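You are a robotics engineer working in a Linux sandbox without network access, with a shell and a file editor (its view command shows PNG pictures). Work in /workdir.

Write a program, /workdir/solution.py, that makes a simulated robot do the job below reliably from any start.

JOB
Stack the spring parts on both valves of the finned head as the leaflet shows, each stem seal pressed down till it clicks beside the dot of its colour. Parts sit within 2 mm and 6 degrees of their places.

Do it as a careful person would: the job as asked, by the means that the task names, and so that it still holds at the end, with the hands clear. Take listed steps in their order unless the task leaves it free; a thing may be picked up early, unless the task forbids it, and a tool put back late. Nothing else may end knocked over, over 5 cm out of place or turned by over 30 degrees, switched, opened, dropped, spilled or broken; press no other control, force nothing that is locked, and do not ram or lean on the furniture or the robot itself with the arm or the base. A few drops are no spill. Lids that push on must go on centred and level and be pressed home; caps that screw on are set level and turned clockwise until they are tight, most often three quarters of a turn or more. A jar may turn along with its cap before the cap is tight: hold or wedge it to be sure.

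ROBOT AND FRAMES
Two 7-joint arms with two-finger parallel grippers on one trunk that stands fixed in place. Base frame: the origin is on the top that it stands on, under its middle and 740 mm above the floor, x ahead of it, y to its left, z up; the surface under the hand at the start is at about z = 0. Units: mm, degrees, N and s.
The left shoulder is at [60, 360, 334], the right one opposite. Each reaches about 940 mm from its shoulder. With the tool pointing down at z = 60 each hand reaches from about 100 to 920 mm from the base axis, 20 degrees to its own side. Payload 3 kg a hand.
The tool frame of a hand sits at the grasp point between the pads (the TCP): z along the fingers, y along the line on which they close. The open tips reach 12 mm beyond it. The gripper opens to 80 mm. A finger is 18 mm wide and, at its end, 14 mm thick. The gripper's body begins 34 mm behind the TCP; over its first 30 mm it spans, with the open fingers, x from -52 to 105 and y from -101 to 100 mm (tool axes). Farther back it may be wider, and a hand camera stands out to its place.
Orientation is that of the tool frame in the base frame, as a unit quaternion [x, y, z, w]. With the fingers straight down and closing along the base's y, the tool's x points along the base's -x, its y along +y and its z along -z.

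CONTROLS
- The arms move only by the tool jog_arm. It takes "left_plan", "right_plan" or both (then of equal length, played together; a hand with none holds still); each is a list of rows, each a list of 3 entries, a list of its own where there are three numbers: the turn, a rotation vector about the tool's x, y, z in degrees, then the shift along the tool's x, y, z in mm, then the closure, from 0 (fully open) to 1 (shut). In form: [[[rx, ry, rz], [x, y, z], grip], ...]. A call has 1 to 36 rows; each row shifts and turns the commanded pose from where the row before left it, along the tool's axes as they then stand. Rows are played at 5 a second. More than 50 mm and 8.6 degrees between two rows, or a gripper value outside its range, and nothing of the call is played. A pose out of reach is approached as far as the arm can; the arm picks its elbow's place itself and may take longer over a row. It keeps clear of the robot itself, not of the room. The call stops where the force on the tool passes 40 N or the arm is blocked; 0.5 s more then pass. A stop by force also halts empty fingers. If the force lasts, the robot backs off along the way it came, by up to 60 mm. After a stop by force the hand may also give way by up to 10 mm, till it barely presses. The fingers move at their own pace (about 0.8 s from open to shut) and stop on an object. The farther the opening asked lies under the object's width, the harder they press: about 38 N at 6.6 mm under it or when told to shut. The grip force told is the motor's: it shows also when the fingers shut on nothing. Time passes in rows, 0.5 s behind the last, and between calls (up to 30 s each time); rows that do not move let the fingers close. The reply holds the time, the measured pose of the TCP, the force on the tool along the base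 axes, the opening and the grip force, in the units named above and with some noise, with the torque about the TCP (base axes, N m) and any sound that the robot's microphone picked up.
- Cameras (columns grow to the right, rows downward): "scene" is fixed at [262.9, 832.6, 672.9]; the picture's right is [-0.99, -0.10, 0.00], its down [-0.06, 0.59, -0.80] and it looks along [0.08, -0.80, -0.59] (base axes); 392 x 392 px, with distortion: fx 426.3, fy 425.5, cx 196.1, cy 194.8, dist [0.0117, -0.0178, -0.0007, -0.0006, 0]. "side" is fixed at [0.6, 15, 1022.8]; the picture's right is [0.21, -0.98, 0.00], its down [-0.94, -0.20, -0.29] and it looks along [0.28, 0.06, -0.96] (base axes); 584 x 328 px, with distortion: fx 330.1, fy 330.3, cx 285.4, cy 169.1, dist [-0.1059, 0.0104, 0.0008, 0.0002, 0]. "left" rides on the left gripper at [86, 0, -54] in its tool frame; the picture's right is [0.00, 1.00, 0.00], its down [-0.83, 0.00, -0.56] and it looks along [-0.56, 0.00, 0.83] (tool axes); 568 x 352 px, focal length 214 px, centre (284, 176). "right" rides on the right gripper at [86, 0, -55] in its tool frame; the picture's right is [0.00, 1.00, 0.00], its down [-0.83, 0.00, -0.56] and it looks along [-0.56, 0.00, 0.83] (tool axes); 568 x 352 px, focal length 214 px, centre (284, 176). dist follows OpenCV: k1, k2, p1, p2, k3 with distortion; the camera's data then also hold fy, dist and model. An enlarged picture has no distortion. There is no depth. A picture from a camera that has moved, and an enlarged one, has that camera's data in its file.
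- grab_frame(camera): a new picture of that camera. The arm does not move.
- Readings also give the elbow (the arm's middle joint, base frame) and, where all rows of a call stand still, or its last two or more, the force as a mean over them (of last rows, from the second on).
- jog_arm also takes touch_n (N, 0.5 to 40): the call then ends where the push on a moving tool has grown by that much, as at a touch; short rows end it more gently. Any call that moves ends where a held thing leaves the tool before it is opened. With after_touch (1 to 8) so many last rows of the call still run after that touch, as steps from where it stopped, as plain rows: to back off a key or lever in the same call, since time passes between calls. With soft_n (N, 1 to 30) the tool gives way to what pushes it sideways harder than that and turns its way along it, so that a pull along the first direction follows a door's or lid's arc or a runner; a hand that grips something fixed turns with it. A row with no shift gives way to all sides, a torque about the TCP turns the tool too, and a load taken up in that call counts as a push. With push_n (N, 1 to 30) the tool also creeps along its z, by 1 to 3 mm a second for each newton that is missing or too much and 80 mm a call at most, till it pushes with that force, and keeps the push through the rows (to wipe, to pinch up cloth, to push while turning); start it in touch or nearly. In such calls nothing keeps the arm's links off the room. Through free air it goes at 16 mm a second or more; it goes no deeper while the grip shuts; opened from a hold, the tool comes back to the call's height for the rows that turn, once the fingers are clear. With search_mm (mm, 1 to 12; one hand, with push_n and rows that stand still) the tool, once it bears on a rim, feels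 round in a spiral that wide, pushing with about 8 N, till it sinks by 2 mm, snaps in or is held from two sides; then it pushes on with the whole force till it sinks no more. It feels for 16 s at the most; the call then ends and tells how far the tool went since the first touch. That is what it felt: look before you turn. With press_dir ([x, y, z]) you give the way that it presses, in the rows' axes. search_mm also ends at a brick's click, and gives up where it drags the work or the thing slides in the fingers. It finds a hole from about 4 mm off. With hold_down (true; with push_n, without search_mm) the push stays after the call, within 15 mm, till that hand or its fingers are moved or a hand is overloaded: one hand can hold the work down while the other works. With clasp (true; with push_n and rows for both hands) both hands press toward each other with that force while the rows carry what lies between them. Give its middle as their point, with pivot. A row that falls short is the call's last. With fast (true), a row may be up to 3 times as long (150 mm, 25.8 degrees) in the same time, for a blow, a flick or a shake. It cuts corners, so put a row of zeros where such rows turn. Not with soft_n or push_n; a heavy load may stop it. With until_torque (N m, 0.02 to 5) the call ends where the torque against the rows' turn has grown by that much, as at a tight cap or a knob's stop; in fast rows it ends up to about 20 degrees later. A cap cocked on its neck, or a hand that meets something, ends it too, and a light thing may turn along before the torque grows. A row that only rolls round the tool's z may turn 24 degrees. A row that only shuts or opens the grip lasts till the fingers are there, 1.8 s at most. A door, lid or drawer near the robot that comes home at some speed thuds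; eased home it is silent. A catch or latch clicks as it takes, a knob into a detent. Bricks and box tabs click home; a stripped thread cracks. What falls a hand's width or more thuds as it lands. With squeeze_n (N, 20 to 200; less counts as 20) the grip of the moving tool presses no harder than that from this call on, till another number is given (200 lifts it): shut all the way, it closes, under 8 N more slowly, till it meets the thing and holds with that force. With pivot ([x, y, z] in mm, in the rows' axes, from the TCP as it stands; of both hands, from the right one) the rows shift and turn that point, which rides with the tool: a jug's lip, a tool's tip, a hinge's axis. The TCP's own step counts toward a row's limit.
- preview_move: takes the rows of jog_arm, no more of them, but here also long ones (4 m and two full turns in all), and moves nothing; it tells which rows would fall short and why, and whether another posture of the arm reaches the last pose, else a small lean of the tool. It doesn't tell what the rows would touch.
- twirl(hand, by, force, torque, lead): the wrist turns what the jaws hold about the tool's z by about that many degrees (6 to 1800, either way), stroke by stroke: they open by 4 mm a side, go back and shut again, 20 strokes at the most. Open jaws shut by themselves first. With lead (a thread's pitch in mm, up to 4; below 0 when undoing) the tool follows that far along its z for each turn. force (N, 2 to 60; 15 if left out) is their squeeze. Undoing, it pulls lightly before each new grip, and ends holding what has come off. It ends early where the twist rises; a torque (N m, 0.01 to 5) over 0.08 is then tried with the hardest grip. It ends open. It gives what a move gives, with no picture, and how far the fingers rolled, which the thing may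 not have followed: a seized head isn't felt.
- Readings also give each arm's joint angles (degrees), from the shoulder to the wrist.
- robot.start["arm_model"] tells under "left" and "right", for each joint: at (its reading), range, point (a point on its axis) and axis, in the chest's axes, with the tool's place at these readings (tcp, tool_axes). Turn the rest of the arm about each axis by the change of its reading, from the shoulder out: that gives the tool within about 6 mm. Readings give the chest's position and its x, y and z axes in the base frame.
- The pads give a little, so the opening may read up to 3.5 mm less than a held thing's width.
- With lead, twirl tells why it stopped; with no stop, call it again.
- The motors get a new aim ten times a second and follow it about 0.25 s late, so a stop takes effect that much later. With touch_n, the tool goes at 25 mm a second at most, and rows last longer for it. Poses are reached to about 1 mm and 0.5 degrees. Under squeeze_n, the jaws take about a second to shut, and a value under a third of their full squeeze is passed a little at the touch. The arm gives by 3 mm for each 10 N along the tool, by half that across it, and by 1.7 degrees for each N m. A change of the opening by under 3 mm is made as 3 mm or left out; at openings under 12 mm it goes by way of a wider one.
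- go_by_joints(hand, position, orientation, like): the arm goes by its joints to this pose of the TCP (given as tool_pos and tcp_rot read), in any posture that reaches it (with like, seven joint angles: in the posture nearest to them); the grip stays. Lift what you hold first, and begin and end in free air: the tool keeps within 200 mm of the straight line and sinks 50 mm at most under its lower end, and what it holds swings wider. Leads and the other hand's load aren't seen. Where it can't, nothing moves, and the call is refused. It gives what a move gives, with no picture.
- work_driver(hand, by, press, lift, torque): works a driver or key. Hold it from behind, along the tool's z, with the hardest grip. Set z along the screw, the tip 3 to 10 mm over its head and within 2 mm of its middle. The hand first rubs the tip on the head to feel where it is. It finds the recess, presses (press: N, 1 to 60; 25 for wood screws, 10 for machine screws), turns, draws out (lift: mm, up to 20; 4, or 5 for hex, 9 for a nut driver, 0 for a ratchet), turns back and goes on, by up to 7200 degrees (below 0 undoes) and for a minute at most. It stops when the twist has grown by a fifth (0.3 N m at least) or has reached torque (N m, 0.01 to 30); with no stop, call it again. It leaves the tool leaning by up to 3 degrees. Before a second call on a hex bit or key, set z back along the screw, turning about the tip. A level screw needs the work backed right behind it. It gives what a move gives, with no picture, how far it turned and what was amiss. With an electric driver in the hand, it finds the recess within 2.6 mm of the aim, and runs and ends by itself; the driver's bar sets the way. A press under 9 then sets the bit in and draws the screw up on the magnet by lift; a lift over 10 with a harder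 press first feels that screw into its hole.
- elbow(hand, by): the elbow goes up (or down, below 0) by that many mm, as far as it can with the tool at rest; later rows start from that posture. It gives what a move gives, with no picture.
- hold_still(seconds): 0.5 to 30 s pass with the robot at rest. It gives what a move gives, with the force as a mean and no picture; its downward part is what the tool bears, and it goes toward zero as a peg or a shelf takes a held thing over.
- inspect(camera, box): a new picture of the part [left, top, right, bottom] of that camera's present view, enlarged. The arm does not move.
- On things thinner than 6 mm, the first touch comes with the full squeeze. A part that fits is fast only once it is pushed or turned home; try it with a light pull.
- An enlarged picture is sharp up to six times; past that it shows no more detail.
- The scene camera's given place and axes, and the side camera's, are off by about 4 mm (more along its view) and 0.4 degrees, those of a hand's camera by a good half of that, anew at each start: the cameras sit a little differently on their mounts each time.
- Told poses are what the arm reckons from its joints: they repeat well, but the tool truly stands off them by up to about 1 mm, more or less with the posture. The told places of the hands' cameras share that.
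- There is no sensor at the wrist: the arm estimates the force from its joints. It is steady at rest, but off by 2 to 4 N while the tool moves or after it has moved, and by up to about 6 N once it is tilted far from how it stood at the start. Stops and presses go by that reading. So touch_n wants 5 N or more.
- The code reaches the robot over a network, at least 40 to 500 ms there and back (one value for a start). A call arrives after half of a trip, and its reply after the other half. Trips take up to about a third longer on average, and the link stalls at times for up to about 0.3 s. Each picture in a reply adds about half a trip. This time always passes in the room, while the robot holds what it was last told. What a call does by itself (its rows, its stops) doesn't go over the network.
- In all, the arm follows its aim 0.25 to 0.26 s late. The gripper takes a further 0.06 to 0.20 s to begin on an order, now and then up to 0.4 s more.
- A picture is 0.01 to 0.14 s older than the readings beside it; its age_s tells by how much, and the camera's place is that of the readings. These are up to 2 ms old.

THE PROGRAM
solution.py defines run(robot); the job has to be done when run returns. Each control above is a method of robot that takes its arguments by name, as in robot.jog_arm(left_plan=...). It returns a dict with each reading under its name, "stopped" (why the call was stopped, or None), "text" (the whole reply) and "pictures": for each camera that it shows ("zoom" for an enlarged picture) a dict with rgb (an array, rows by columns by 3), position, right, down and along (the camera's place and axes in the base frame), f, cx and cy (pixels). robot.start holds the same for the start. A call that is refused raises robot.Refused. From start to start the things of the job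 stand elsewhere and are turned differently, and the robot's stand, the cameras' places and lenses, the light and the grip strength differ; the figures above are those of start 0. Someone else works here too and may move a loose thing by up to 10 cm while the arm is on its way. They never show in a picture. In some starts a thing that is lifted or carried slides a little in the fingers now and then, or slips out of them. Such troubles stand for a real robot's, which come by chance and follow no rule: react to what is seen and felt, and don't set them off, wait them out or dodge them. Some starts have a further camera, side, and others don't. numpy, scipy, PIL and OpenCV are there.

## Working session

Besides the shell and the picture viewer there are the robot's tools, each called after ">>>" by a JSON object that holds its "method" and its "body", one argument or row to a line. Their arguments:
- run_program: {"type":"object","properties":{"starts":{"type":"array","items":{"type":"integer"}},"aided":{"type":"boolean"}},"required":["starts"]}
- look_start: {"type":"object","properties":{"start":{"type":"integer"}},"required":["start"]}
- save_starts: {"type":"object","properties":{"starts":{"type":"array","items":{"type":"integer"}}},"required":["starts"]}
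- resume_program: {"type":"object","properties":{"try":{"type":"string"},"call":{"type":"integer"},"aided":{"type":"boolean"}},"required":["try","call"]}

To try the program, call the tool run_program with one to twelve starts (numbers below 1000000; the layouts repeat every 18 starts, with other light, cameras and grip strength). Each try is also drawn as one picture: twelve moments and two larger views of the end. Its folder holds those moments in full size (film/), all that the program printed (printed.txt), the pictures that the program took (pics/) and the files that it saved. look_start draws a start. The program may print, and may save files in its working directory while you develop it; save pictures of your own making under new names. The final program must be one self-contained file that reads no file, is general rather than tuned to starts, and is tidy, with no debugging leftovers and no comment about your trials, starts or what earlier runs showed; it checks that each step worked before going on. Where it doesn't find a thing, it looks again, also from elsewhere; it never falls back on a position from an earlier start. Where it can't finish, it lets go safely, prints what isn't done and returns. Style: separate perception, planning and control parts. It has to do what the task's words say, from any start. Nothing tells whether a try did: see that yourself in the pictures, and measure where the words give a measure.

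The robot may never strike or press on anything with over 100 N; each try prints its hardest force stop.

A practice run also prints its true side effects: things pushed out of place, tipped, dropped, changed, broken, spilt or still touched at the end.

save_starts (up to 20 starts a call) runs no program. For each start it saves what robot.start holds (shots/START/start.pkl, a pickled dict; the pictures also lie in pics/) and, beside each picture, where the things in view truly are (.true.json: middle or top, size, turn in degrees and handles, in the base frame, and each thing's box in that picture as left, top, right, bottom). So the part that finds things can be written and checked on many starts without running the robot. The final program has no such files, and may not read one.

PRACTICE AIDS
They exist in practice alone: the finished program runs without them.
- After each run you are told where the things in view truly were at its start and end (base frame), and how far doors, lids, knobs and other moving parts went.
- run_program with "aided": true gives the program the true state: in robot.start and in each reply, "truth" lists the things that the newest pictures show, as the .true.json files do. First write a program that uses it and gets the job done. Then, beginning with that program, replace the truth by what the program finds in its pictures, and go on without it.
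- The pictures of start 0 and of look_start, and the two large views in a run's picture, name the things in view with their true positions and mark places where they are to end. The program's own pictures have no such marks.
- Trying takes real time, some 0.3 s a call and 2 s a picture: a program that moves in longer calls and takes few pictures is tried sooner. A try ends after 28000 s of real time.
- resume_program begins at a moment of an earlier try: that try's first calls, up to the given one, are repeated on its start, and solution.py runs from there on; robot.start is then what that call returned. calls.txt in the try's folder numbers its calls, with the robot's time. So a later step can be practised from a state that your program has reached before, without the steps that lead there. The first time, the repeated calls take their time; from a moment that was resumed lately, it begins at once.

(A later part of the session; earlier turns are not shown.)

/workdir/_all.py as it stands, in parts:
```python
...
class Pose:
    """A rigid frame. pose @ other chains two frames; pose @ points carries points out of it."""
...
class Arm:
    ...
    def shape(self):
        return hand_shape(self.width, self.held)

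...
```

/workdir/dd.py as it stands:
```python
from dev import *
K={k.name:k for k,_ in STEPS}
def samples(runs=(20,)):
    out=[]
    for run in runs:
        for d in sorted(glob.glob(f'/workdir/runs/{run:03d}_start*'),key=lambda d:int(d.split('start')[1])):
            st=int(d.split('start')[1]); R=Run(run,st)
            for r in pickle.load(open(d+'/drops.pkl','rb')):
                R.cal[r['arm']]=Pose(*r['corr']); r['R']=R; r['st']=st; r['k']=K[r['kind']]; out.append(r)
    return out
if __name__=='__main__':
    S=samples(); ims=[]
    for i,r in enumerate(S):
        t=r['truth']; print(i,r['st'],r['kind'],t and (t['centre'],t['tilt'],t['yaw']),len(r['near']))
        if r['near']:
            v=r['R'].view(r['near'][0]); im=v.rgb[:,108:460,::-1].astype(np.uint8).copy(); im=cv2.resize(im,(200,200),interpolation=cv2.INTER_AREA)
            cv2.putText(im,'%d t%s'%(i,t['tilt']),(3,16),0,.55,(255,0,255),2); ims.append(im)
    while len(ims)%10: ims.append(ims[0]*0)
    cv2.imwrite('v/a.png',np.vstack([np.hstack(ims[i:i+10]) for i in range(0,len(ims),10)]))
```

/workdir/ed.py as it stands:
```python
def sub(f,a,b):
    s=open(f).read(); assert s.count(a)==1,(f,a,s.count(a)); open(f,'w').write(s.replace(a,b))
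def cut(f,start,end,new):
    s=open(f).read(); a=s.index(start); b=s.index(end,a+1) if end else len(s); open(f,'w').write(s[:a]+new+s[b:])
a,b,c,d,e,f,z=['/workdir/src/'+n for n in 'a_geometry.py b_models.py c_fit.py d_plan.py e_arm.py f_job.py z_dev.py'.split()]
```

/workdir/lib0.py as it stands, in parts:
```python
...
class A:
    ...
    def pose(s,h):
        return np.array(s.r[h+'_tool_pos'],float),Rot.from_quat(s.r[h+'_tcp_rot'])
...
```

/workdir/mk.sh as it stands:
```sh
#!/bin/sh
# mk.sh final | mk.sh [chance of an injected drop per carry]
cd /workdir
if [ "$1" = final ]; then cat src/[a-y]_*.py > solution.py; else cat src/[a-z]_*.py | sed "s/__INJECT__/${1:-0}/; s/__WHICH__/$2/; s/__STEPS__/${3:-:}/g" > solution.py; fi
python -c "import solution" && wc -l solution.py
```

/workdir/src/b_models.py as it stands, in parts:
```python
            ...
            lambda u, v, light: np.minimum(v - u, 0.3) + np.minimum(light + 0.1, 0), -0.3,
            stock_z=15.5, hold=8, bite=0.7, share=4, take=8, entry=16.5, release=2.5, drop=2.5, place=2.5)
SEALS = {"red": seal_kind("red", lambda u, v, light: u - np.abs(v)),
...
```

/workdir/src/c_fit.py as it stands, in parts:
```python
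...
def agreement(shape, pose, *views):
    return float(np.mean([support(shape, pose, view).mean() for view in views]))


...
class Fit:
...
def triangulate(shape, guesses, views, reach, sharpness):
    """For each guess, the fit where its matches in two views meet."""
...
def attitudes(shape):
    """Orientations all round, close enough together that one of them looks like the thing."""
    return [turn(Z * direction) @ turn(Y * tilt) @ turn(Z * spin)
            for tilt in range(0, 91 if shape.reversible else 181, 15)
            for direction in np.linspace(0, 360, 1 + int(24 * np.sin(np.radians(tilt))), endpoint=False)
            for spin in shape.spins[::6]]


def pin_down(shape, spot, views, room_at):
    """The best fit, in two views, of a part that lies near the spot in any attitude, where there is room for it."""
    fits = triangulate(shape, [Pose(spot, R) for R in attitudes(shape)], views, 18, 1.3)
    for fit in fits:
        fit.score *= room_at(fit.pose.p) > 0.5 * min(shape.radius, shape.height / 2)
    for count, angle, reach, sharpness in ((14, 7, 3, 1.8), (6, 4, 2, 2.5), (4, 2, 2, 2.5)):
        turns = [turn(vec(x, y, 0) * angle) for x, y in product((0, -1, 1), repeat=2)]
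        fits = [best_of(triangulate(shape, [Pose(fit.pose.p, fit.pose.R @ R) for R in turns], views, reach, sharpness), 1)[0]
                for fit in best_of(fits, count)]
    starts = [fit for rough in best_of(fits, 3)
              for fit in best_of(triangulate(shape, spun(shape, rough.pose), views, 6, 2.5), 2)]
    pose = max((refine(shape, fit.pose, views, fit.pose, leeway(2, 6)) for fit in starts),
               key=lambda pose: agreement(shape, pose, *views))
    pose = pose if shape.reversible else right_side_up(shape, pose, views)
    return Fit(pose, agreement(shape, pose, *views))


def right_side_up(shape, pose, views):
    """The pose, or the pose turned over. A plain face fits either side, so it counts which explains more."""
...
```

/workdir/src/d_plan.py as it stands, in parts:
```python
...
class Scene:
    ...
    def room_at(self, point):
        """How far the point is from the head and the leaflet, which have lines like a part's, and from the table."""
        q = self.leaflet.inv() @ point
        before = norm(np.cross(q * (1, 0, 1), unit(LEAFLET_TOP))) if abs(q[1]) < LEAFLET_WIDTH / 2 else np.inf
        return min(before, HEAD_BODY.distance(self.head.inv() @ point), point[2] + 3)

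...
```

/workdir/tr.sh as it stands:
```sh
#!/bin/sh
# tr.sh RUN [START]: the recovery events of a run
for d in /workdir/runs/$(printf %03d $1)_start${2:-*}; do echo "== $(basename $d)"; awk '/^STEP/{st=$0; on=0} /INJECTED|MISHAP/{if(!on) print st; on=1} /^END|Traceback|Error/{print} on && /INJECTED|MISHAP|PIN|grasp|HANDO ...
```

```bash
cd /workdir; ./tr.sh 32 13 | head -24; ./tr.sh 32 4; ./tr.sh 32 8; ./tr.sh 32 14;  ./tr.sh 32 10
```

```text
== 032_start13
STEP seat red #3 t [4.7]
 INJECTED DROP #97 9 11 [188.64 -26.35 130.9 ]
!! MISHAP #99 the seat slipped out of the fingers
 #126 PIN seat OK s 0.80 t 0.27 [190.54 -15.96 60.53] lean 0.3 px 4.6
 grasp #130 right [278.64 153.53 23.5 ] yaw 0 tilt 0 open 12 inhand [0. 0. 8.] slant 0 bite 2.5
 shut #136 29.9 35.1
 INJECTED DROP #139 1 12 [278.4 153.8 112.85]
!! MISHAP #141 the seat slipped out of the fingers
 #160 PIN seat OK s 0.74 t 0.30 [277.89 153.19 15.7 ] lean 0.0 px 4.6
 grasp #164 right [277.89 153.19 23.7 ] yaw -30 tilt 0 open 12 inhand [0. 0. 8.] slant 0 bite 2.5
 shut #170 29.9 34.7
 #176 held s 0.79 [ 0.98 -0.3 7.57] tilt [-0.65 -0.08] kept [ 0.98 -0.3 7.57]
 #180 right {'touch_n': 14} [184.8, -47.2, 75.1] F [1.5, -0.9, 0.2] w 29.9 34.8 
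STEP seat green #185 t [234.3]
!! MISHAP #185 no hand can get at the seat
 #219 PIN seat OK s 0.70 t 0.26 [190.78 -15.93 60.59] lean 0.0 px 5.0
!! MISHAP #219 no hand can get at the seat
 #254 PIN seat OK s 0.81 t 0.25 [190.75 -16.07 60.64] lean 0.1 px 4.7
!! MISHAP #254 no hand can get at the seat
 #289 PIN seat no s 0.30 t 0.01 [156. 48.94 45.53] lean 58.9 px 4.0
 #305 PIN seat OK s 0.83 t 0.25 [190.79 -15.96 60.75] lean 0.2 px 4.7
!! MISHAP #305 no hand can get at the seat
 #340 PIN seat OK s 0.81 t 0.25 [190.96 -15.93 60.67] lean 0.2 px 4.5
== 032_start4
STEP seat red #3 t [4.8]
 INJECTED DROP #96 6 11 [282.27 58.49 129.72]
!! MISHAP #98 the seat slipped out of the fingers
 #125 PIN seat OK s 0.80 t 0.18 [283.08 64.65 2.6 ] lean 0.0 px 4.3
 grasp #129 right [328.27 154.53 23.5 ] yaw 75 tilt 0 open 12 inhand [0. 0. 8.] slant 0 bite 2.5
 shut #135 29.0 39.3
 INJECTED DROP #138 9 10 [289.08 -15.13 129.84]
!! MISHAP #140 the seat slipped out of the fingers
 #167 PIN seat OK s 0.80 t 0.29 [289.85 -14.74 70.02] lean 20.2 px 4.8
 grasp #170 right [290.24 -16.94 77.68] yaw 91 tilt 16 open 12 inhand [0. 0. 7.98] slant 4 bite 2.5
 shut #176 29.0 38.9
 #182 held s 0.82 [0.72 0.38 8.06] tilt [-0.19 -4.44] kept [0.72 0.38 8.06]
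 #186 right {'touch_n': 14} [291.2, -13.9, 74.2] F [1.7, -1.4, 1.7] w 29.0 39.4 
STEP seat green #191 t [243.4]
!! MISHAP #191 no hand can get at the seat
 #226 PIN seat OK s 0.45 t 0.01 [485.56 213.36 11.41] lean 122.0 px 4.5
!! MISHAP #226 no hand can get at the seat
 #261 PIN seat OK s 0.81 t 0.21 [283.12 64.76 2.76] lean 0.3 px 4.4
 grasp #280 left [282.42 62.14 15.08] yaw -105 tilt 16 open 12 inhand [ 6. 0. 11.09] slant 16 bite 0.8
!! MISHAP #287 the fingers missed the seat
 #307 PIN seat OK s 0.80 t 0.26 [286.47 63.68 3.09] lean 0.5 px 4.6
 grasp #326 right [286.12 62.36 16.01] yaw 75 tilt 32 open 12 inhand [-8. 0. 10.24] slant 32 bite 0.8
!! MISHAP #334 the fingers missed the seat
 #353 PIN seat OK s 0.70 t 0.17 [286.9 62.12 2.84] lean 0.2 px 4.5
 grasp #357 right [286.59 60.96 16.01] yaw 75 tilt 32 open 12 inhand [-8. 0. 10.54] slant 32 bite 0.8
!! MISHAP #361 the right hand met something
 #380 PIN seat OK s 0.72 t 0.17 [287.16 62.1 2.81] lean 1.3 px 4.6
 grasp #411 left [286.01 57.79 14.17] yaw -105 tilt 8 open 12 inhand [ 6. 0. 10.63] slant 8 bite 1.2
 shut #417 28.8 39.1
 INJECTED DROP #420 20 23 [237.59 -1.24 135.25]
!! MISHAP #422 the seat slipped out of the fingers
 #441 PIN seat OK s 0.44 t -0.07 [293.65 42. 17.21] lean 101.0 px 4.6
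!! MISHAP #441 no hand can get at the seat
 #468 PIN seat OK s 0.44 t -0.23 [276.45 48.99 27.59] lean 80.9 px 5.1
 grasp #472 left [279.55 60.58 27.59] yaw -105 tilt 0 open 12 inhand [-12. 0. 0.] slant 81 bite 0.0 ASKEW
!! MISHAP #473 the seat isn't where it was
 #500 PIN seat no s 0.32 t -0.24 [295.88 48.24 55.35] lean 84.5 px 5.3
 #508 PIN seat no s 0.39 t -0.08 [ 364.86 -348.02 -3.33] lean 118.5 px 4.0
 #524 PIN seat no s 0.31 t 0.05 [233.81 -6.72 87.94] lean 96.5 px 5.6
 #564 PIN seat OK s 0.79 t 0.11 [240.41 97.73 3.17] lean 0.8 px 4.4
 grasp #583 right [240.41 97.73 13.4 ] yaw 60 tilt 0 open 12 inhand [ 0. 0. 10.23] slant 0 bite 1.8
!! MISHAP #591 the fingers missed the seat
 #610 PIN seat OK s 0.82 t 0.26 [240.36 98.58 2.77] lean 0.4 px 4.6
 grasp #614 right [243.6 92.97 14.17] yaw 120 tilt 8 open 12 inhand [-8. 0. 10.39] slant 8 bite 1.5
 shut #620 29.2 39.0
 #626 held s 0.78 [-7.73 -0.45 10.15] tilt [ 0.07 -8.48] kept [-7.73 -0.45 10.15]
 #630 right {'touch_n': 14} [235.3, -11.2, 75.6] F [0.5, -0.4, 0.6] w 29.2 39.5 
!! MISHAP #635 test slice done
END real 847 s cpu 210 s #638
== 032_start8
STEP seat red #3 t [4.8]
 INJECTED DROP #96 10 13 [268.77 59.49 129.8 ]
!! MISHAP #98 the seat slipped out of the fingers
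 #125 PIN seat OK s 0.66 t 0.30 [270.8 62.3 60.59] lean 0.4 px 4.8
 grasp #128 right [271.95 58.02 72.17] yaw 105 tilt 8 open 12 inhand [-6. 0. 10.86] slant 8 bite 1.0
 shut #134 28.8 33.1
!! MISHAP #136 the seat slipped out of the fingers
 #155 PIN seat OK s 0.70 t 0.30 [270.61 62.65 60.51] lean 1.1 px 4.8
 grasp #158 right [267.49 59.52 72.17] yaw 45 tilt 8 open 12 inhand [-6. 0. 10.93] slant 8 bite 1.0
 shut #164 29.0 33.0
 INJECTED DROP #167 1 13 [267.56 56.98 135.26]
!! MISHAP #169 the seat slipped out of the fingers
 #188 PIN seat OK s 0.75 t 0.30 [269.93 62.74 60.57] lean 0.8 px 4.8
 grasp #191 right [273.06 59.61 72.17] yaw 135 tilt 8 open 12 inhand [-6. 0. 10.88] slant 8 bite 1.0
!! MISHAP #193 the right hand met something
 #212 PIN seat OK s 0.70 t 0.30 [269.93 62.64 60.47] lean 1.0 px 4.8
 grasp #215 right [268.78 58.37 72.17] yaw 75 tilt 8 open 12 inhand [-6. 0. 10.97] slant 8 bite 1.0
 shut #221 29.0 33.1
 #227 held s 0.71 [-5.39 0.31 10.12] tilt [-0.01 -7.87] kept [-5.39 0.31 10.12]
 #231 right {'touch_n': 14} [269.3, 32.4, 76.0] F [0.7, -2.0, 2.1] w 29.0 33.1 
STEP seat green #236 t [318.9]
 INJECTED DROP #249 4 12 [308.11 111.63 129.73]
!! MISHAP #251 the seat slipped out of the fingers
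 #278 PIN seat OK s 0.68 t 0.21 [309.26 115.9 11.49] lean 37.0 px 4.7
 grasp #282 right [306. 114.01 24.86] yaw 30 tilt 44 open 10 inhand [-12. 0. 7.] slant 68 bite 0.0 ASKEW
 shut #288 9.9 32.7
 SETDOWN #289 inhand [-11.75 -0. 6.38] slant 69 bite 0.0 ASKEW
 #315 PIN seat OK s 0.78 t 0.25 [429.54 326.65 2.42] lean 1.7 px 4.4
 grasp #319 right [429.54 326.65 13. ] yaw 165 tilt 0 open 12 inhand [ 0. 0. 10.58] slant 0 bite 1.5
 shut #325 29.0 33.4
 INJECTED DROP #328 4 19 [407.5 283.63 129.96]
!! MISHAP #330 the seat slipped out of the fingers
 #357 PIN seat OK s 0.75 t 0.29 [412.47 289.85 2.63] lean 2.0 px 4.4
 grasp #361 right [412.47 289.85 13. ] yaw 165 tilt 0 open 12 inhand [ 0. 0. 10.37] slant 0 bite 1.5
 shut #367 29.4 33.2
 #373 held s 0.73 [ 0.32 -0.43 9.28] tilt [-0.1 -0.31] kept [ 0.32 -0.43 9.28]
 #378 held s 0.74 [ 0.49 -0.22 9.45] tilt [-0.1 -0.25] kept [ 0.49 -0.22 9.45]
 #382 right {'touch_n': 14} [249.6, -19.7, 74.9] F [0.3, 0.6, 1.6] w 29.2 33.3 
!! MISHAP #387 test slice done
END real 581 s cpu 96 s #391
== 032_start14
STEP seat red #3 t [5.1]
 INJECTED DROP #96 3 17 [224.38 198.17 129.73]
!! MISHAP #98 the seat slipped out of the fingers
 #117 PIN seat OK s 0.76 t 0.26 [226.6 206.69 15.45] lean 0.6 px 4.6
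 grasp #121 right [226.6 206.69 23.45] yaw 120 tilt 0 open 12 inhand [0. 0. 8.] slant 0 bite 2.5
 shut #127 29.7 34.8
 #133 held s 0.69 [0.47 0.86 8.8 ] tilt [-1.08 0.09] kept [0.47 0.86 8.8 ]
 #137 right {'touch_n': 14} [192.9, 89.9, 75.0] F [0.6, -0.1, -0.2] w 29.7 35.4 
STEP seat green #142 t [168.4]
 INJECTED DROP #155 7 13 [223.71 109.68 129.64]
!! MISHAP #157 the seat slipped out of the fingers
 #184 PIN seat OK s 0.68 t 0.29 [247.93 184.59 9.55] lean 170.3 px 4.5
 grasp #188 right [248.5 186.79 23.24] yaw 165 tilt 9 open 6 inhand [ 0.03 -0. 13.88] slant 178 bite 0.8
!! MISHAP #195 the fingers missed the seat
 #214 PIN seat OK s 0.71 t 0.28 [244.94 177.21 9.53] lean 170.4 px 4.7
 grasp #218 right [245.07 180.16 20.49] yaw 90 tilt 16 open 12 inhand [-0.18 -0. 11.34] slant 174 bite 2.5
 shut #224 29.0 35.4
 HANDOVER #225 inhand [-0.12 0. 11.04] slant 174 bite 2.5
 shut #237 29.0 35.2
 handed #240 inhand [ 0.46 -0. 8.13] slant 1 bite 2.5
 INJECTED DROP #242 1 25 [324.94 10.28 258.43]
!! MISHAP #244 the seat slipped out of the fingers
 #262 PIN seat OK s 0.61 t 0.10 [290.65 33.28 3.01] lean 179.8 px 4.4
 grasp #266 left [290.65 33.28 13. ] yaw -195 tilt 0 open 12 inhand [-0. 0. 9.99] slant 180 bite 2.5
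 shut #272 29.2 34.4
 HANDOVER #273 inhand [-0.88 -0. 9.96] slant 180 bite 2.5
 shut #285 29.2 35.2
 handed #288 inhand [1.07 0. 8.41] slant 1 bite 2.5
 #294 held s 0.80 [ 0.65 -0.19 7.39] tilt [-0.49 0.66] kept [ 0.65 -0.19 7.39]
 #298 right {'touch_n': 14} [176.7, 32.8, 75.0] F [2.8, 1.1, -1.1] w 29.2 35.4 
!! MISHAP #303 test slice done
END real 492 s cpu 63 s #306
== 032_start10
STEP seat red #3 t [4.8]
 INJECTED DROP #97 2 8 [284.44 132.69 129.92]
!! MISHAP #99 the seat slipped out of the fingers
 #126 PIN seat OK s 0.57 t 0.29 [284.82 129. 12.4 ] lean 17.2 px 4.5
 grasp #130 right [284.75 132.11 22.82] yaw 76 tilt 17 open 12 inhand [ 0. 0. 10.87] slant 1 bite 1.0
!! MISHAP #138 the fingers missed the seat
 #157 PIN seat OK s 0.64 t 0.30 [283.63 130.82 12.29] lean 15.1 px 4.6
 grasp #161 right [282.57 131.41 22.27] yaw 62 tilt 7 open 12 inhand [ 0. 0. 10.06] slant 13 bite 1.8
 shut #168 29.8 26.6
 #174 held s 0.78 [0.33 0.23 9.51] tilt [ 3.05 13.2 ] kept [0.33 0.23 9.51]
 #179 held s 0.78 [ 0.54 -0.05 9.73] tilt [ 3.29 13.27] kept [ 0.54 -0.05 9.73]
 #183 right {'touch_n': 14} [316.5, 17.7, 75.4] F [-0.8, 0.9, 2.6] w 29.8 26.9 
STEP seat green #188 t [258.9]
 INJECTED DROP #201 2 13 [222.6 156.3 129.66]
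!! MISHAP #203 the seat slipped out of the fingers
 #222 PIN seat OK s 0.67 t 0.30 [224.56 156.74 17.41] lean 11.6 px 4.6
 grasp #226 right [225.95 157.66 25.24] yaw 166 tilt 12 open 12 inhand [0. 0. 8.] slant 1 bite 2.5
 shut #232 29.2 26.9
 #238 held s 0.73 [-0.28 -0.5 7.52] tilt [ 1.64 -0.14] kept [-0.28 -0.5 7.52]
 #242 right {'touch_n': 14} [297.8, -39.2, 74.7] F [-0.7, -0.1, 0.6] w 29.2 27.0 
!! MISHAP #247 test slice done
END real 445 s cpu 49 s #251
```

```bash
cd /workdir; for k in "spring seat" "stem seal" "inner" "outer" "retainer"; do echo "== $k"; grep -h "PIN.*$k" runs/02[6-9]_start*/trace.txt runs/03*_start*/trace.txt | sed 's/.* \(OK\|no\) s /\1 /' | awk '{print $1, int($2*20)/20}' | sort | uniq -c | awk '{printf "%s %s:%s  ",$2,$3,$1}'; echo; done; grep -E "PIN.*OK s 0.[345]" runs/029_start*/trace.txt runs/03*_start*/trace.txt | sed 's,runs/,,; s,/trace.txt:,,; s/  */ /g; s/spring //; s/stem //' | cut -c1-100
```

```text
== spring seat
OK 0.4:5  OK 0.45:1  OK 0.55:3  OK 0.6:7  OK 0.65:13  OK 0.7:27  OK 0.75:36  OK 0.8:19  no 0.05:8  no 0.1:12  no 0.15:10  no 0.2:16  no 0.25:4  no 0.3:3  no 0.35:6  
== stem seal
OK 0.4:1  OK 0.45:9  OK 0.5:17  OK 0.55:10  OK 0.6:8  OK 0.65:13  OK 0.7:14  no 0:41  no 0.05:12  no 0.1:15  no 0.15:53  no 0.2:47  no 0.25:45  no 0.3:28  no 0.35:11  no 0.4:4  no 0.5:1  no 0.55:6  no 0.6:9  no 0.65:2  no 0.7:5  
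== inner
OK 0.3:2  OK 0.35:5  OK 0.4:3  OK 0.6:3  OK 0.65:1  no 0:4  no 0.05:24  no 0.1:20  no 0.15:19  no 0.2:7  no 0.25:21  no 0.3:7  
== outer
OK 0.55:1  OK 0.6:2  OK 0.65:5  OK 0.7:1  no 0:2  no 0.05:2  no 0.25:1  no 0.3:2  
== retainer
OK 0.6:1  
029_start1 #200 PIN green seal OK s 0.54 t 1.51 [267.04 189.69 12.48] lean 113.3 px 5.9
029_start1 #236 PIN green seal OK s 0.56 t 1.27 [440.69 300.54 7.71] lean 91.6 px 5.6
029_start11 #531 PIN red seal OK s 0.51 t 0.99 [454.26 128.1 7.88] lean 96.3 px 5.1
029_start11 #572 PIN red seal OK s 0.43 t 0.94 [454.59 125.99 8.14] lean 116.5 px 5.2
029_start11 #601 PIN red seal OK s 0.52 t 0.98 [452.58 125.83 8.31] lean 88.7 px 5.2
029_start11 #672 PIN red seal OK s 0.57 t 0.88 [320.98 380.11 7.38] lean 89.8 px 5.5
029_start11 #822 PIN green seal OK s 0.49 t 1.24 [282.7 110.66 7.73] lean 115.5 px 5.5
029_start11 #864 PIN green seal OK s 0.59 t 1.18 [385.42 359.95 7.1 ] lean 89.9 px 5.5
029_start11 #991 PIN green seal OK s 0.54 t 1.00 [182.22 343. 6.27] lean 0.8 px 5.1
029_start11 #1447 PIN green seal OK s 0.56 t 0.96 [182.06 342.88 6.43] lean 0.7 px 5.1
029_start3 #117 PIN red seal OK s 0.58 t 0.89 [356.19 121.71 12.57] lean 167.8 px 5.6
029_start4 #156 PIN red seal OK s 0.53 t 1.00 [265.04 -3.71 65.1 ] lean 112.0 px 5.5
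029_start4 #190 PIN red seal OK s 0.56 t 1.07 [321.45 360.07 6.76] lean 88.7 px 5.5
029_start4 #221 PIN red seal OK s 0.57 t 1.03 [321.93 360.76 6.97] lean 89.1 px 5.4
029_start8 #162 PIN red seal OK s 0.49 t 1.00 [464.67 101.59 7.3 ] lean 114.5 px 5.2
029_start8 #188 PIN red seal OK s 0.46 t 1.01 [464.71 101.34 7.65] lean 115.1 px 5.4
029_start8 #223 PIN red seal OK s 0.49 t 0.92 [422.48 317.69 7.76] lean 114.8 px 5.7
029_start8 #270 PIN red seal OK s 0.49 t 1.00 [335.86 27.88 7.57] lean 107.8 px 5.4
029_start8 #289 PIN red seal OK s 0.49 t 1.01 [335.83 28.13 7.55] lean 110.0 px 5.4
029_start8 #308 PIN red seal OK s 0.49 t 0.97 [335.96 28.25 7.63] lean 109.6 px 5.4
029_start8 #327 PIN red seal OK s 0.50 t 1.04 [335.9 27.92 7.28] lean 110.0 px 5.4
029_start8 #346 PIN red seal OK s 0.50 t 0.96 [335.61 27.8 7.03] lean 107.9 px 5.4
029_start8 #365 PIN red seal OK s 0.52 t 0.96 [335.63 27.85 7.37] lean 107.6 px 5.4
029_start8 #384 PIN red seal OK s 0.51 t 1.00 [335.76 27.82 7.19] lean 107.7 px 5.4
029_start8 #403 PIN red seal OK s 0.55 t 0.97 [336.04 27.89 8.42] lean 107.1 px 5.1
029_start8 #422 PIN red seal OK s 0.48 t 1.00 [336.38 28.21 7.7 ] lean 110.3 px 5.4
030_start0 #242 PIN inner OK s 0.42 t 0.46 [ 209.31 -126.5 16.1 ] lean 91.2 px 4.1
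030_start0 #334 PIN inner OK s 0.35 t 0.46 [ 281.28 -123.43 14.24] lean 76.4 px 4.2
030_start0 #371 PIN inner OK s 0.44 t 0.46 [ 396.73 -237.3 11.14] lean 89.8 px 3.9
030_start12 #444 PIN outer OK s 0.59 t 0.44 [217.81 -94.16 80.51] lean 0.3 px 3.6
030_start15 #728 PIN inner OK s 0.37 t 0.47 [297.24 -44.58 49.42] lean 41.9 px 3.6
030_start15 #912 PIN inner OK s 0.33 t 0.48 [339.02 106.37 8.58] lean 25.4 px 3.8
030_start15 #1029 PIN inner OK s 0.32 t 0.48 [339.08 105.58 9.89] lean 22.9 px 3.9
030_start15 #1269 PIN inner OK s 0.36 t 0.47 [297.67 -44.29 49.51] lean 41.9 px 3.5
030_start15 #1676 PIN inner OK s 0.38 t 0.47 [297.19 -44.44 48.32] lean 39.4 px 3.5
030_start6 #307 PIN inner OK s 0.35 t 0.43 [ 256.81 -304.31 15.58] lean 87.2 px 4.0
030_start6 #503 PIN inner OK s 0.44 t 0.41 [378.57 261.38 10.02] lean 85.5 px 4.0
031_start14 #292 PIN seat OK s 0.41 t 0.17 [ 290.06 -133.06 -6.51] lean 65.4 px 4.3
031_start14 #310 PIN seat OK s 0.42 t 0.10 [ 291.77 -134.9 -4.21] lean 112.3 px 4.3
031_start14 #328 PIN seat OK s 0.41 t 0.12 [ 290.39 -131.17 -1.62] lean 114.2 px 4.4
031_start14 #483 PIN seat OK s 0.59 t 0.19 [241.12 -43.26 3.24] lean 0.2 px 4.7
032_start10 #126 PIN seat OK s 0.57 t 0.29 [284.82 129. 12.4 ] lean 17.2 px 4.5
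032_start13 #644 PIN seat OK s 0.57 t 0.30 [ 230.86 -151.23 -6.39] lean 72.5 px 4.2
032_start4 #226 PIN seat OK s 0.45 t 0.01 [485.56 213.36 11.41] lean 122.0 px 4.5
032_start4 #441 PIN seat OK s 0.44 t -0.07 [293.65 42. 17.21] lean 101.0 px 4.6
032_start4 #468 PIN seat OK s 0.44 t -0.23 [276.45 48.99 27.59] lean 80.9 px 5.1
```

```bash
cd /workdir; grep -h " fit spring seat" runs/019_start*/trace.txt runs/02[2-9]_start*/trace.txt runs/03*_start*/trace.txt | sed 's/.* \(OK\|no\) s /\1 /' | awk '{print $1, int($2*20)/20}' | sort | uniq -c | awk '{printf "%s %s:%s  ",$2,$3,$1}'; echo; grep -E " fit spring seat OK s 0.[345]" runs/02[2-9]_start*/trace.txt runs/03*_start*/trace.txt | sed 's,runs/,,; s,/trace.txt:,,; s/  */ /g; s/spring //; s/stem //' | cut -c1-100; cat t_e.py
```

```text
OK 0.55:1  OK 0.6:3  OK 0.65:9  OK 0.7:45  OK 0.75:90  OK 0.8:124  OK 0.85:61  OK 0.9:19  no 0:2  no 0.2:4  no 0.25:6  no 0.4:1  no 0.55:2  no 0.6:1  
032_start3 #205 fit seat OK s 0.58 t -0.12 [293.58 2.51 2.79] lean 0.0 px 7.3
from dd import *
import time,sys
from multiprocessing import Pool
cv2.setNumThreads(1)
S=samples()
def one(i):
    r=S[i]; t=r['truth']; k=r['k']
    if len(r['near'])<2: return None
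    scr=[(K[n].shape,Pose(p,R)) for n,p,R in r['loose']]
    vs=[r['R'].view(n,scr) for n in r['near']]; t0=time.time()
    spot=r['aim'].copy(); spot[2]=k.stock_z
    spot=spot+ (np.array(t['centre'])-vs[0].camera.p)*0
    [v.heed_only(k) for v in vs]
    f=pin_down(k.shape,spot,vs,Pose(*r["head"])); c=np.array(t['centre'])
    lean=f.pose.lean; 
    if isinstance(k.shape,Coil): lean=min(lean,180-lean)
    e=norm(f.pose.p-c); bad=e>1.6 or abs(lean-t['tilt'])>5
    im=np.hstack([cv2.resize(overlay(v,[(k.shape,f.pose)],1,k.shape.extent+5),(200,200),interpolation=cv2.INTER_AREA) for v in vs]); cv2.putText(im,str(i),(3,16),0,.55,(0,0,255),2)
    return bad,'%d %s s %.2f tint %.2f err %s lean %.0f/%d %.1fs'%(i,k.name,f.score,np.mean([tint_of(k,f.pose,v) for v in vs]),(f.pose.p-c).round(1),lean,t['tilt'],time.time()-t0),im,f
if __name__=='__main__':
    with Pool(os.cpu_count()) as p: out=p.map(one,range(len(S)))
    pickle.dump({i:(o[3].pose.p,o[3].pose.R,o[0]) for i,o in enumerate(out) if o},open('pins.pkl','wb'))
    ims=[]
    for o in out:
        if o and (o[0] or len(sys.argv)>1): print('BAD' if o[0] else '   ',o[1])
        if o and o[0]: ims.append(o[2])
    print(sum(bool(o and o[0]) for o in out),'bad of',sum(bool(o) for o in out),'least good score',min(o[3].score for o in out if o and not o[0]))
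    if ims:
        while len(ims)%4: ims.append(ims[0]*0)
        cv2.imwrite('v/a.png',np.vstack([np.hstack(ims[i:i+4]) for i in range(0,len(ims),4)]))
```

```bash
cd /workdir; cat > /tmp/e.py <<'EOF'
from ed import *
sub(b,"release=2.5, drop=2.5, place=2.5)","release=2.5, drop=2.5, place=2.5,\n            clarity=1.2)")
sub(c,'''    fits = triangulate(shape, [Pose(spot, R) for R in attitudes(shape)], views, 18, 1.3)
    for fit in fits:
        fit.score *= room_at(fit.pose.p) > 0.5 * min(shape.radius, shape.height / 2)
''','''    def fit_in(pose, score):
        return Fit(pose, score * (room_at(pose.p) > 0.5 * min(shape.radius, shape.height / 2)))

    fits = [fit_in(fit.pose, fit.score) for fit in triangulate(shape, [Pose(spot, R) for R in attitudes(shape)], views, 18, 1.3)]
''')
sub(c,"    return Fit(pose, agreement(shape, pose, *views))\n\n\ndef right_side_up","    return fit_in(pose, agreement(shape, pose, *views))\n\n\ndef right_side_up")
EOF
python /tmp/e.py; for d in runs/019_start* runs/02[0-2]_start*; do grep -H -E "MISHAP.*slipped" -B3 -A12 $d/trace.txt | grep -E "MISHAP|PIN.*OK|carry|INJ" | sed 's,runs/,,; s,/trace.txt[-:],,; s/  */ /g; s/spring //; s/stem //' | cut -c1-110; done | head -40; ./mk.sh 1 retainer
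```

```text
019_start16!! MISHAP #173 the inner slipped out of the fingers
019_start16 carry yaw -75 w 21.2 inhand [-0.65 0. 10.6 ]
022_start5!! MISHAP #115 the seat slipped out of the fingers
022_start5 #134 PIN seat OK s 0.50 t 0.14 [272.19 153.9 15.6 ] lean 0.7 px 4.7
022_start5 carry yaw 150 w 29.0 inhand [0.12 0. 7.53]
022_start5!! MISHAP #310 the outer slipped out of the fingers
022_start5 #330 PIN outer OK s 0.69 t 0.43 [ 250.21 -257.83 25. ] lean 0.4 px 3.7
022_start5 carry yaw -120 w 28.7 inhand [ 0.29 -0. 12.82]
022_start5!! MISHAP #403 the retainer slipped out of the fingers
022_start5 #422 PIN retainer OK s 0.60 t 0.38 [273.87 245.28 10.01] lean 1.0 px 4.9
022_start5 carry yaw 195 w 27.4 inhand [-0.36 0. 10.12]
1926 solution.pygrep: runs/021_start2/trace.txt: No such file or directory
```

>>> {"method": "run_program", "body": {
  "starts": [2,5,9,11,15,16]
}}

```text
start 2: the program ran to its end; ended at 691 s after 491 calls; force stops 0; side effects: none; picture: runs/033_start2/film.png
truly, at the start (base frame, mm): finned head middle [314.0, 0.0, 54.0], turned -151.0 degrees; spring seat middle [272.0, 155.0, 16.0], turned -90.0 degrees; inner spring middle [270.0, -237.0, 23.0], turned -80.0 degrees; outer spring middle [282.0, -306.0, 25.0], turned -80.0 degrees; spring retainer middle [272.0, 265.0, 16.0], turned -90.0 degrees; spring seat middle [328.0, 155.0, 16.0], turned -90.0 degrees; inner spring middle [325.0, -227.0, 23.0], turned -80.0 degrees; outer spring middle [337.0, -296.0, 25.0], turned -80.0 degrees; spring retainer middle [328.0, 265.0, 16.0], turned -90.0 degrees; green stem seal middle [272.0, 210.0, 11.0], turned -90.0 degrees; red stem seal middle [328.0, 210.0, 11.0], turned -90.0 degrees; spring leaflet middle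 [548.0, -49.0, 133.0], turned -88.0 degrees; spring tray middle [304.0, -267.0, 8.0], turned -80.0 degrees; seal tray middle [300.0, 210.0, 9.0], turned -90.0 degrees
truly, at the end (base frame, mm): finned head middle [314.0, 0.0, 54.0], turned -151.0 degrees; spring seat middle [339.0, 14.0, 61.0], turned -75.0 degrees; inner spring middle [339.0, 14.0, 81.0], turned -46.0 degrees; outer spring middle [338.0, 14.0, 81.0], turned -122.0 degrees; spring retainer middle [339.0, 14.0, 105.0], turned 177.0 degrees; spring seat middle [288.0, -14.0, 61.0], turned -76.0 degrees; inner spring middle [288.0, -14.0, 81.0], turned -96.0 degrees; outer spring middle [288.0, -14.0, 81.0], turned -139.0 degrees; spring retainer middle [288.0, -14.0, 99.0], turned -151.0 degrees; green stem seal middle [339.0, 14.0, 71.0], turned -76.0 degrees; red stem seal middle [288.0, -14.0, 71.0], turned -75.0 degrees; spring leaflet middle [548.0, -49.0, 133.0], turned -88.0 degrees; seal tray middle [300.0, 210.0, 9.0], turned -90.0 degrees; spring tray middle [303.0, -266.0, 8.0], turned -80.0 degrees
Looking again: the spring retainer slipped out of the fingers
Looking again: the spring retainer slipped out of the fingers
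Looking again: the spring retainer slipped out of the fingers

start 5: the program ran to its end; ended at 969 s after 562 calls; force stops 0; side effects: none; picture: runs/033_start5/film.png
truly, at the start (base frame, mm): finned head middle [310.0, 2.0, 54.0], turned 107.0 degrees; spring seat middle [272.0, 155.0, 16.0], turned -90.0 degrees; inner spring middle [247.0, -188.0, 23.0], turned -87.0 degrees; outer spring middle [251.0, -258.0, 25.0], turned -87.0 degrees; spring retainer middle [272.0, 265.0, 16.0], turned -90.0 degrees; spring seat middle [328.0, 155.0, 16.0], turned -90.0 degrees; inner spring middle [303.0, -185.0, 23.0], turned -87.0 degrees; outer spring middle [307.0, -255.0, 25.0], turned -87.0 degrees; spring retainer middle [328.0, 265.0, 16.0], turned -90.0 degrees; green stem seal middle [272.0, 210.0, 11.0], turned -90.0 degrees; red stem seal middle [328.0, 210.0, 11.0], turned -90.0 degrees; spring leaflet middle [565.0, -86.0, 133.0], turned -92.0 degrees; seal tray middle [300.0, 210.0, 9.0], turned -90.0 degrees; spring tray middle [277.0, -222.0, 8.0], turned -87.0 degrees
truly, at the end (base frame, mm): finned head middle [310.0, 2.0, 54.0], turned 107.0 degrees; spring seat middle [318.0, -26.0, 61.0], turned -91.0 degrees; inner spring middle [318.0, -26.0, 81.0], turned -58.0 degrees; outer spring middle [302.0, 30.0, 81.0], turned -119.0 degrees; spring retainer middle [319.0, -26.0, 105.0], turned -13.0 degrees; spring seat middle [302.0, 29.0, 61.0], turned -150.0 degrees; inner spring middle [302.0, 30.0, 81.0], turned -117.0 degrees; outer spring middle [318.0, -26.0, 81.0], turned -46.0 degrees; spring retainer middle [302.0, 30.0, 99.0], turned -12.0 degrees; green stem seal middle [319.0, -26.0, 71.0], turned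 -91.0 degrees; spring leaflet middle [565.0, -86.0, 133.0], turned -92.0 degrees; seal tray middle [300.0, 209.0, 9.0], turned -90.0 degrees; spring tray middle [277.0, -222.0, 8.0], turned -87.0 degrees
Looking again: the inner spring slipped out of the fingers
Looking again: the outer spring slipped out of the fingers
Looking again: the spring retainer slipped out of the fingers
Looking again: the spring retainer slipped out of the fingers
Looking again: the spring retainer slipped out of the fingers

start 9: the program ran to its end; ended at 777 s after 542 calls; force stops 2, the hardest at 40 N; side effects: none; picture: runs/033_start9/film.png
truly, at the start (base frame, mm): finned head middle [171.0, -98.0, 54.0], turned -166.0 degrees; spring seat middle [222.0, 55.0, 16.0], turned -90.0 degrees; inner spring middle [225.0, -312.0, 23.0], turned -101.0 degrees; outer spring middle [212.0, -381.0, 25.0], turned -101.0 degrees; spring retainer middle [222.0, 165.0, 16.0], turned -90.0 degrees; spring seat middle [278.0, 55.0, 16.0], turned -90.0 degrees; inner spring middle [280.0, -323.0, 23.0], turned -101.0 degrees; outer spring middle [267.0, -392.0, 25.0], turned -101.0 degrees; spring retainer middle [278.0, 165.0, 16.0], turned -90.0 degrees; green stem seal middle [222.0, 110.0, 11.0], turned -90.0 degrees; red stem seal middle [278.0, 110.0, 11.0], turned -90.0 degrees; spring leaflet middle [541.0, -98.0, 133.0], turned -86.0 degrees; spring tray middle [246.0, -352.0, 8.0], turned -101.0 degrees
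truly, at the end (base frame, mm): finned head middle [171.0, -99.0, 54.0], turned -166.0 degrees; spring seat middle [143.0, -106.0, 61.0], turned 75.0 degrees; inner spring middle [144.0, -106.0, 81.0], turned -148.0 degrees; outer spring middle [143.0, -106.0, 81.0], turned 3.0 degrees; spring retainer middle [143.0, -106.0, 99.0], turned -150.0 degrees; spring seat middle [199.0, -92.0, 61.0], turned -76.0 degrees; inner spring middle [199.0, -91.0, 81.0], turned -131.0 degrees; outer spring middle [200.0, -92.0, 81.0], turned -146.0 degrees; spring retainer middle [200.0, -92.0, 99.0], turned -179.0 degrees; green stem seal middle [199.0, -92.0, 71.0], turned -92.0 degrees; red stem seal middle [143.0, -106.0, 71.0], turned -91.0 degrees; seal tray middle [250.0, 110.0, 9.0], turned -90.0 degrees; spring leaflet middle [541.0, -98.0, 133.0], turned -86.0 degrees
Looking again: the spring retainer slipped out of the fingers
Looking again: the spring retainer slipped out of the fingers
Looking again: the spring retainer slipped out of the fingers

start 11: the program ran to its end; ended at 962 s after 577 calls; force stops 0; side effects: none; picture: runs/033_start11/film.png
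truly, at the start (base frame, mm): finned head middle [326.0, -25.0, 54.0], turned 31.0 degrees; spring seat middle [261.0, 157.0, 16.0], turned -92.0 degrees; inner spring middle [272.0, -199.0, 23.0], turned -110.0 degrees; outer spring middle [249.0, -265.0, 25.0], turned -110.0 degrees; spring retainer middle [265.0, 267.0, 16.0], turned -92.0 degrees; spring seat middle [317.0, 155.0, 16.0], turned -92.0 degrees; inner spring middle [325.0, -218.0, 23.0], turned -110.0 degrees; outer spring middle [301.0, -284.0, 25.0], turned -110.0 degrees; spring retainer middle [321.0, 265.0, 16.0], turned -92.0 degrees; green stem seal middle [263.0, 212.0, 11.0], turned -92.0 degrees; red stem seal middle [319.0, 210.0, 11.0], turned -92.0 degrees; spring leaflet middle [561.0, 57.0, 133.0], turned -87.0 degrees; seal tray middle [291.0, 211.0, 9.0], turned -92.0 degrees; spring tray middle [287.0, -242.0, 8.0], turned -110.0 degrees
truly, at the end (base frame, mm): finned head middle [325.0, -25.0, 54.0], turned 31.0 degrees; spring seat middle [301.0, -40.0, 61.0], turned -32.0 degrees; inner spring middle [350.0, -10.0, 81.0], turned -108.0 degrees; outer spring middle [350.0, -10.0, 81.0], turned -106.0 degrees; spring retainer middle [300.0, -40.0, 105.0], turned 135.0 degrees; spring seat middle [350.0, -10.0, 61.0], turned -136.0 degrees; inner spring middle [301.0, -39.0, 81.0], turned -109.0 degrees; outer spring middle [301.0, -39.0, 81.0], turned -93.0 degrees; spring retainer middle [350.0, -10.0, 99.0], turned 177.0 degrees; green stem seal middle [300.0, -40.0, 71.0], turned -89.0 degrees; red stem seal middle [350.0, -10.0, 71.0], turned -92.0 degrees; spring leaflet middle [561.0, 57.0, 133.0], turned -87.0 degrees; seal tray middle [291.0, 211.0, 9.0], turned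 -92.0 degrees; spring tray middle [287.0, -241.0, 8.0], turned -110.0 degrees
Looking again: the outer spring slipped out of the fingers
Looking again: the spring retainer slipped out of the fingers
Looking again: the spring retainer slipped out of the fingers
Looking again: the spring retainer slipped out of the fingers

start 15: the program ran to its end; ended at 703 s after 493 calls; force stops 0; side effects: none; picture: runs/033_start15/film.png
truly, at the start (base frame, mm): finned head middle [330.0, -39.0, 54.0], turned -175.0 degrees; spring seat middle [283.0, 98.0, 16.0], turned -81.0 degrees; inner spring middle [284.0, -267.0, 23.0], turned -78.0 degrees; outer spring middle [299.0, -336.0, 25.0], turned -78.0 degrees; spring retainer middle [267.0, 207.0, 16.0], turned -81.0 degrees; spring seat middle [339.0, 107.0, 16.0], turned -81.0 degrees; inner spring middle [339.0, -255.0, 23.0], turned -78.0 degrees; outer spring middle [354.0, -324.0, 25.0], turned -78.0 degrees; spring retainer middle [322.0, 215.0, 16.0], turned -81.0 degrees; spring leaflet middle [539.0, -65.0, 133.0], turned -93.0 degrees; spring tray middle [319.0, -296.0, 8.0], turned -78.0 degrees; seal tray middle [303.0, 157.0, 9.0], turned -81.0 degrees
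truly, at the end (base frame, mm): finned head middle [283.0, -14.0, 54.0], turned -175.0 degrees; spring seat middle [254.0, -17.0, 61.0], turned -74.0 degrees; inner spring middle [312.0, -11.0, 81.0], turned -107.0 degrees; outer spring middle [312.0, -12.0, 81.0], turned -32.0 degrees; spring retainer middle [254.0, -17.0, 99.0], turned -124.0 degrees; spring seat middle [312.0, -12.0, 61.0], turned -141.0 degrees; inner spring middle [254.0, -17.0, 81.0], turned -47.0 degrees; outer spring middle [254.0, -17.0, 81.0], turned -77.0 degrees; spring retainer middle [312.0, -12.0, 99.0], turned -174.0 degrees; green stem seal middle [312.0, -11.0, 71.0], turned -81.0 degrees; red stem seal middle [254.0, -16.0, 71.0], turned -81.0 degrees; spring leaflet middle [539.0, -65.0, 133.0], turned -93.0 degrees; seal tray middle [302.0, 155.0, 9.0], turned -82.0 degrees
Looking again: the head isn't where it was
Looking again: the spring retainer slipped out of the fingers
Looking again: the spring retainer slipped out of the fingers

start 16: the program ran to its end; ended at 876 s after 1112 calls; force stops 7, the hardest at 56 N; side effects: none; picture: runs/033_start16/film.png
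truly, at the start (base frame, mm): finned head middle [335.0, -38.0, 54.0], turned -170.0 degrees; spring seat middle [278.0, 148.0, 16.0], turned -80.0 degrees; inner spring middle [275.0, -236.0, 23.0], turned -69.0 degrees; outer spring middle [300.0, -301.0, 25.0], turned -69.0 degrees; spring retainer middle [258.0, 256.0, 16.0], turned -80.0 degrees; spring seat middle [333.0, 158.0, 16.0], turned -80.0 degrees; inner spring middle [327.0, -215.0, 23.0], turned -69.0 degrees; outer spring middle [352.0, -280.0, 25.0], turned -69.0 degrees; spring retainer middle [313.0, 266.0, 16.0], turned -80.0 degrees; green stem seal middle [268.0, 202.0, 11.0], turned -80.0 degrees; red stem seal middle [323.0, 212.0, 11.0], turned -80.0 degrees; spring leaflet middle [572.0, 51.0, 133.0], turned -89.0 degrees; spring tray middle [313.0, -258.0, 8.0], turned -69.0 degrees; seal tray middle [296.0, 207.0, 9.0], turned -80.0 degrees
truly, at the end (base frame, mm): finned head middle [335.0, -38.0, 54.0], turned -170.0 degrees; spring seat middle [306.0, -43.0, 61.0], turned -79.0 degrees; inner spring middle [364.0, -33.0, 81.0], turned -38.0 degrees; outer spring middle [363.0, -33.0, 81.0], turned -68.0 degrees; spring retainer middle [306.0, -43.0, 99.0], turned -104.0 degrees; spring seat middle [363.0, -33.0, 61.0], turned -79.0 degrees; inner spring middle [306.0, -43.0, 81.0], turned -38.0 degrees; outer spring middle [306.0, -43.0, 81.0], turned -8.0 degrees; spring retainer middle [316.0, -15.0, 64.0], turned -125.0 degrees; green stem seal middle [363.0, -33.0, 71.0], turned -81.0 degrees; red stem seal middle [306.0, -43.0, 71.0], turned -80.0 degrees; spring leaflet middle [572.0, 51.0, 133.0], turned -89.0 degrees; seal tray middle [295.0, 207.0, 9.0], turned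 -80.0 degrees; spring tray middle [313.0, -258.0, 8.0], turned -68.0 degrees
Looking again: the outer spring slipped out of the fingers
Looking again: the spring retainer slipped out of the fingers
Looking again: the spring retainer slipped out of the fingers
Looking again: the spring retainer slipped out of the fingers
Looking again: the head can't be found
Looking again: the right hand was stopped on its way
Looking again: the head can't be found
Looking again: the right hand was stopped on its way
Looking again: the head can't be found
Looking again: the right hand was stopped on its way
Looking again: the head can't be found
Looking again: the right hand was stopped on its way
Looking again: the head can't be found
Looking again: the right hand was stopped on its way
Giving up: the spring retainer can't be brought home. Not done: spring retainer by the green dot
```

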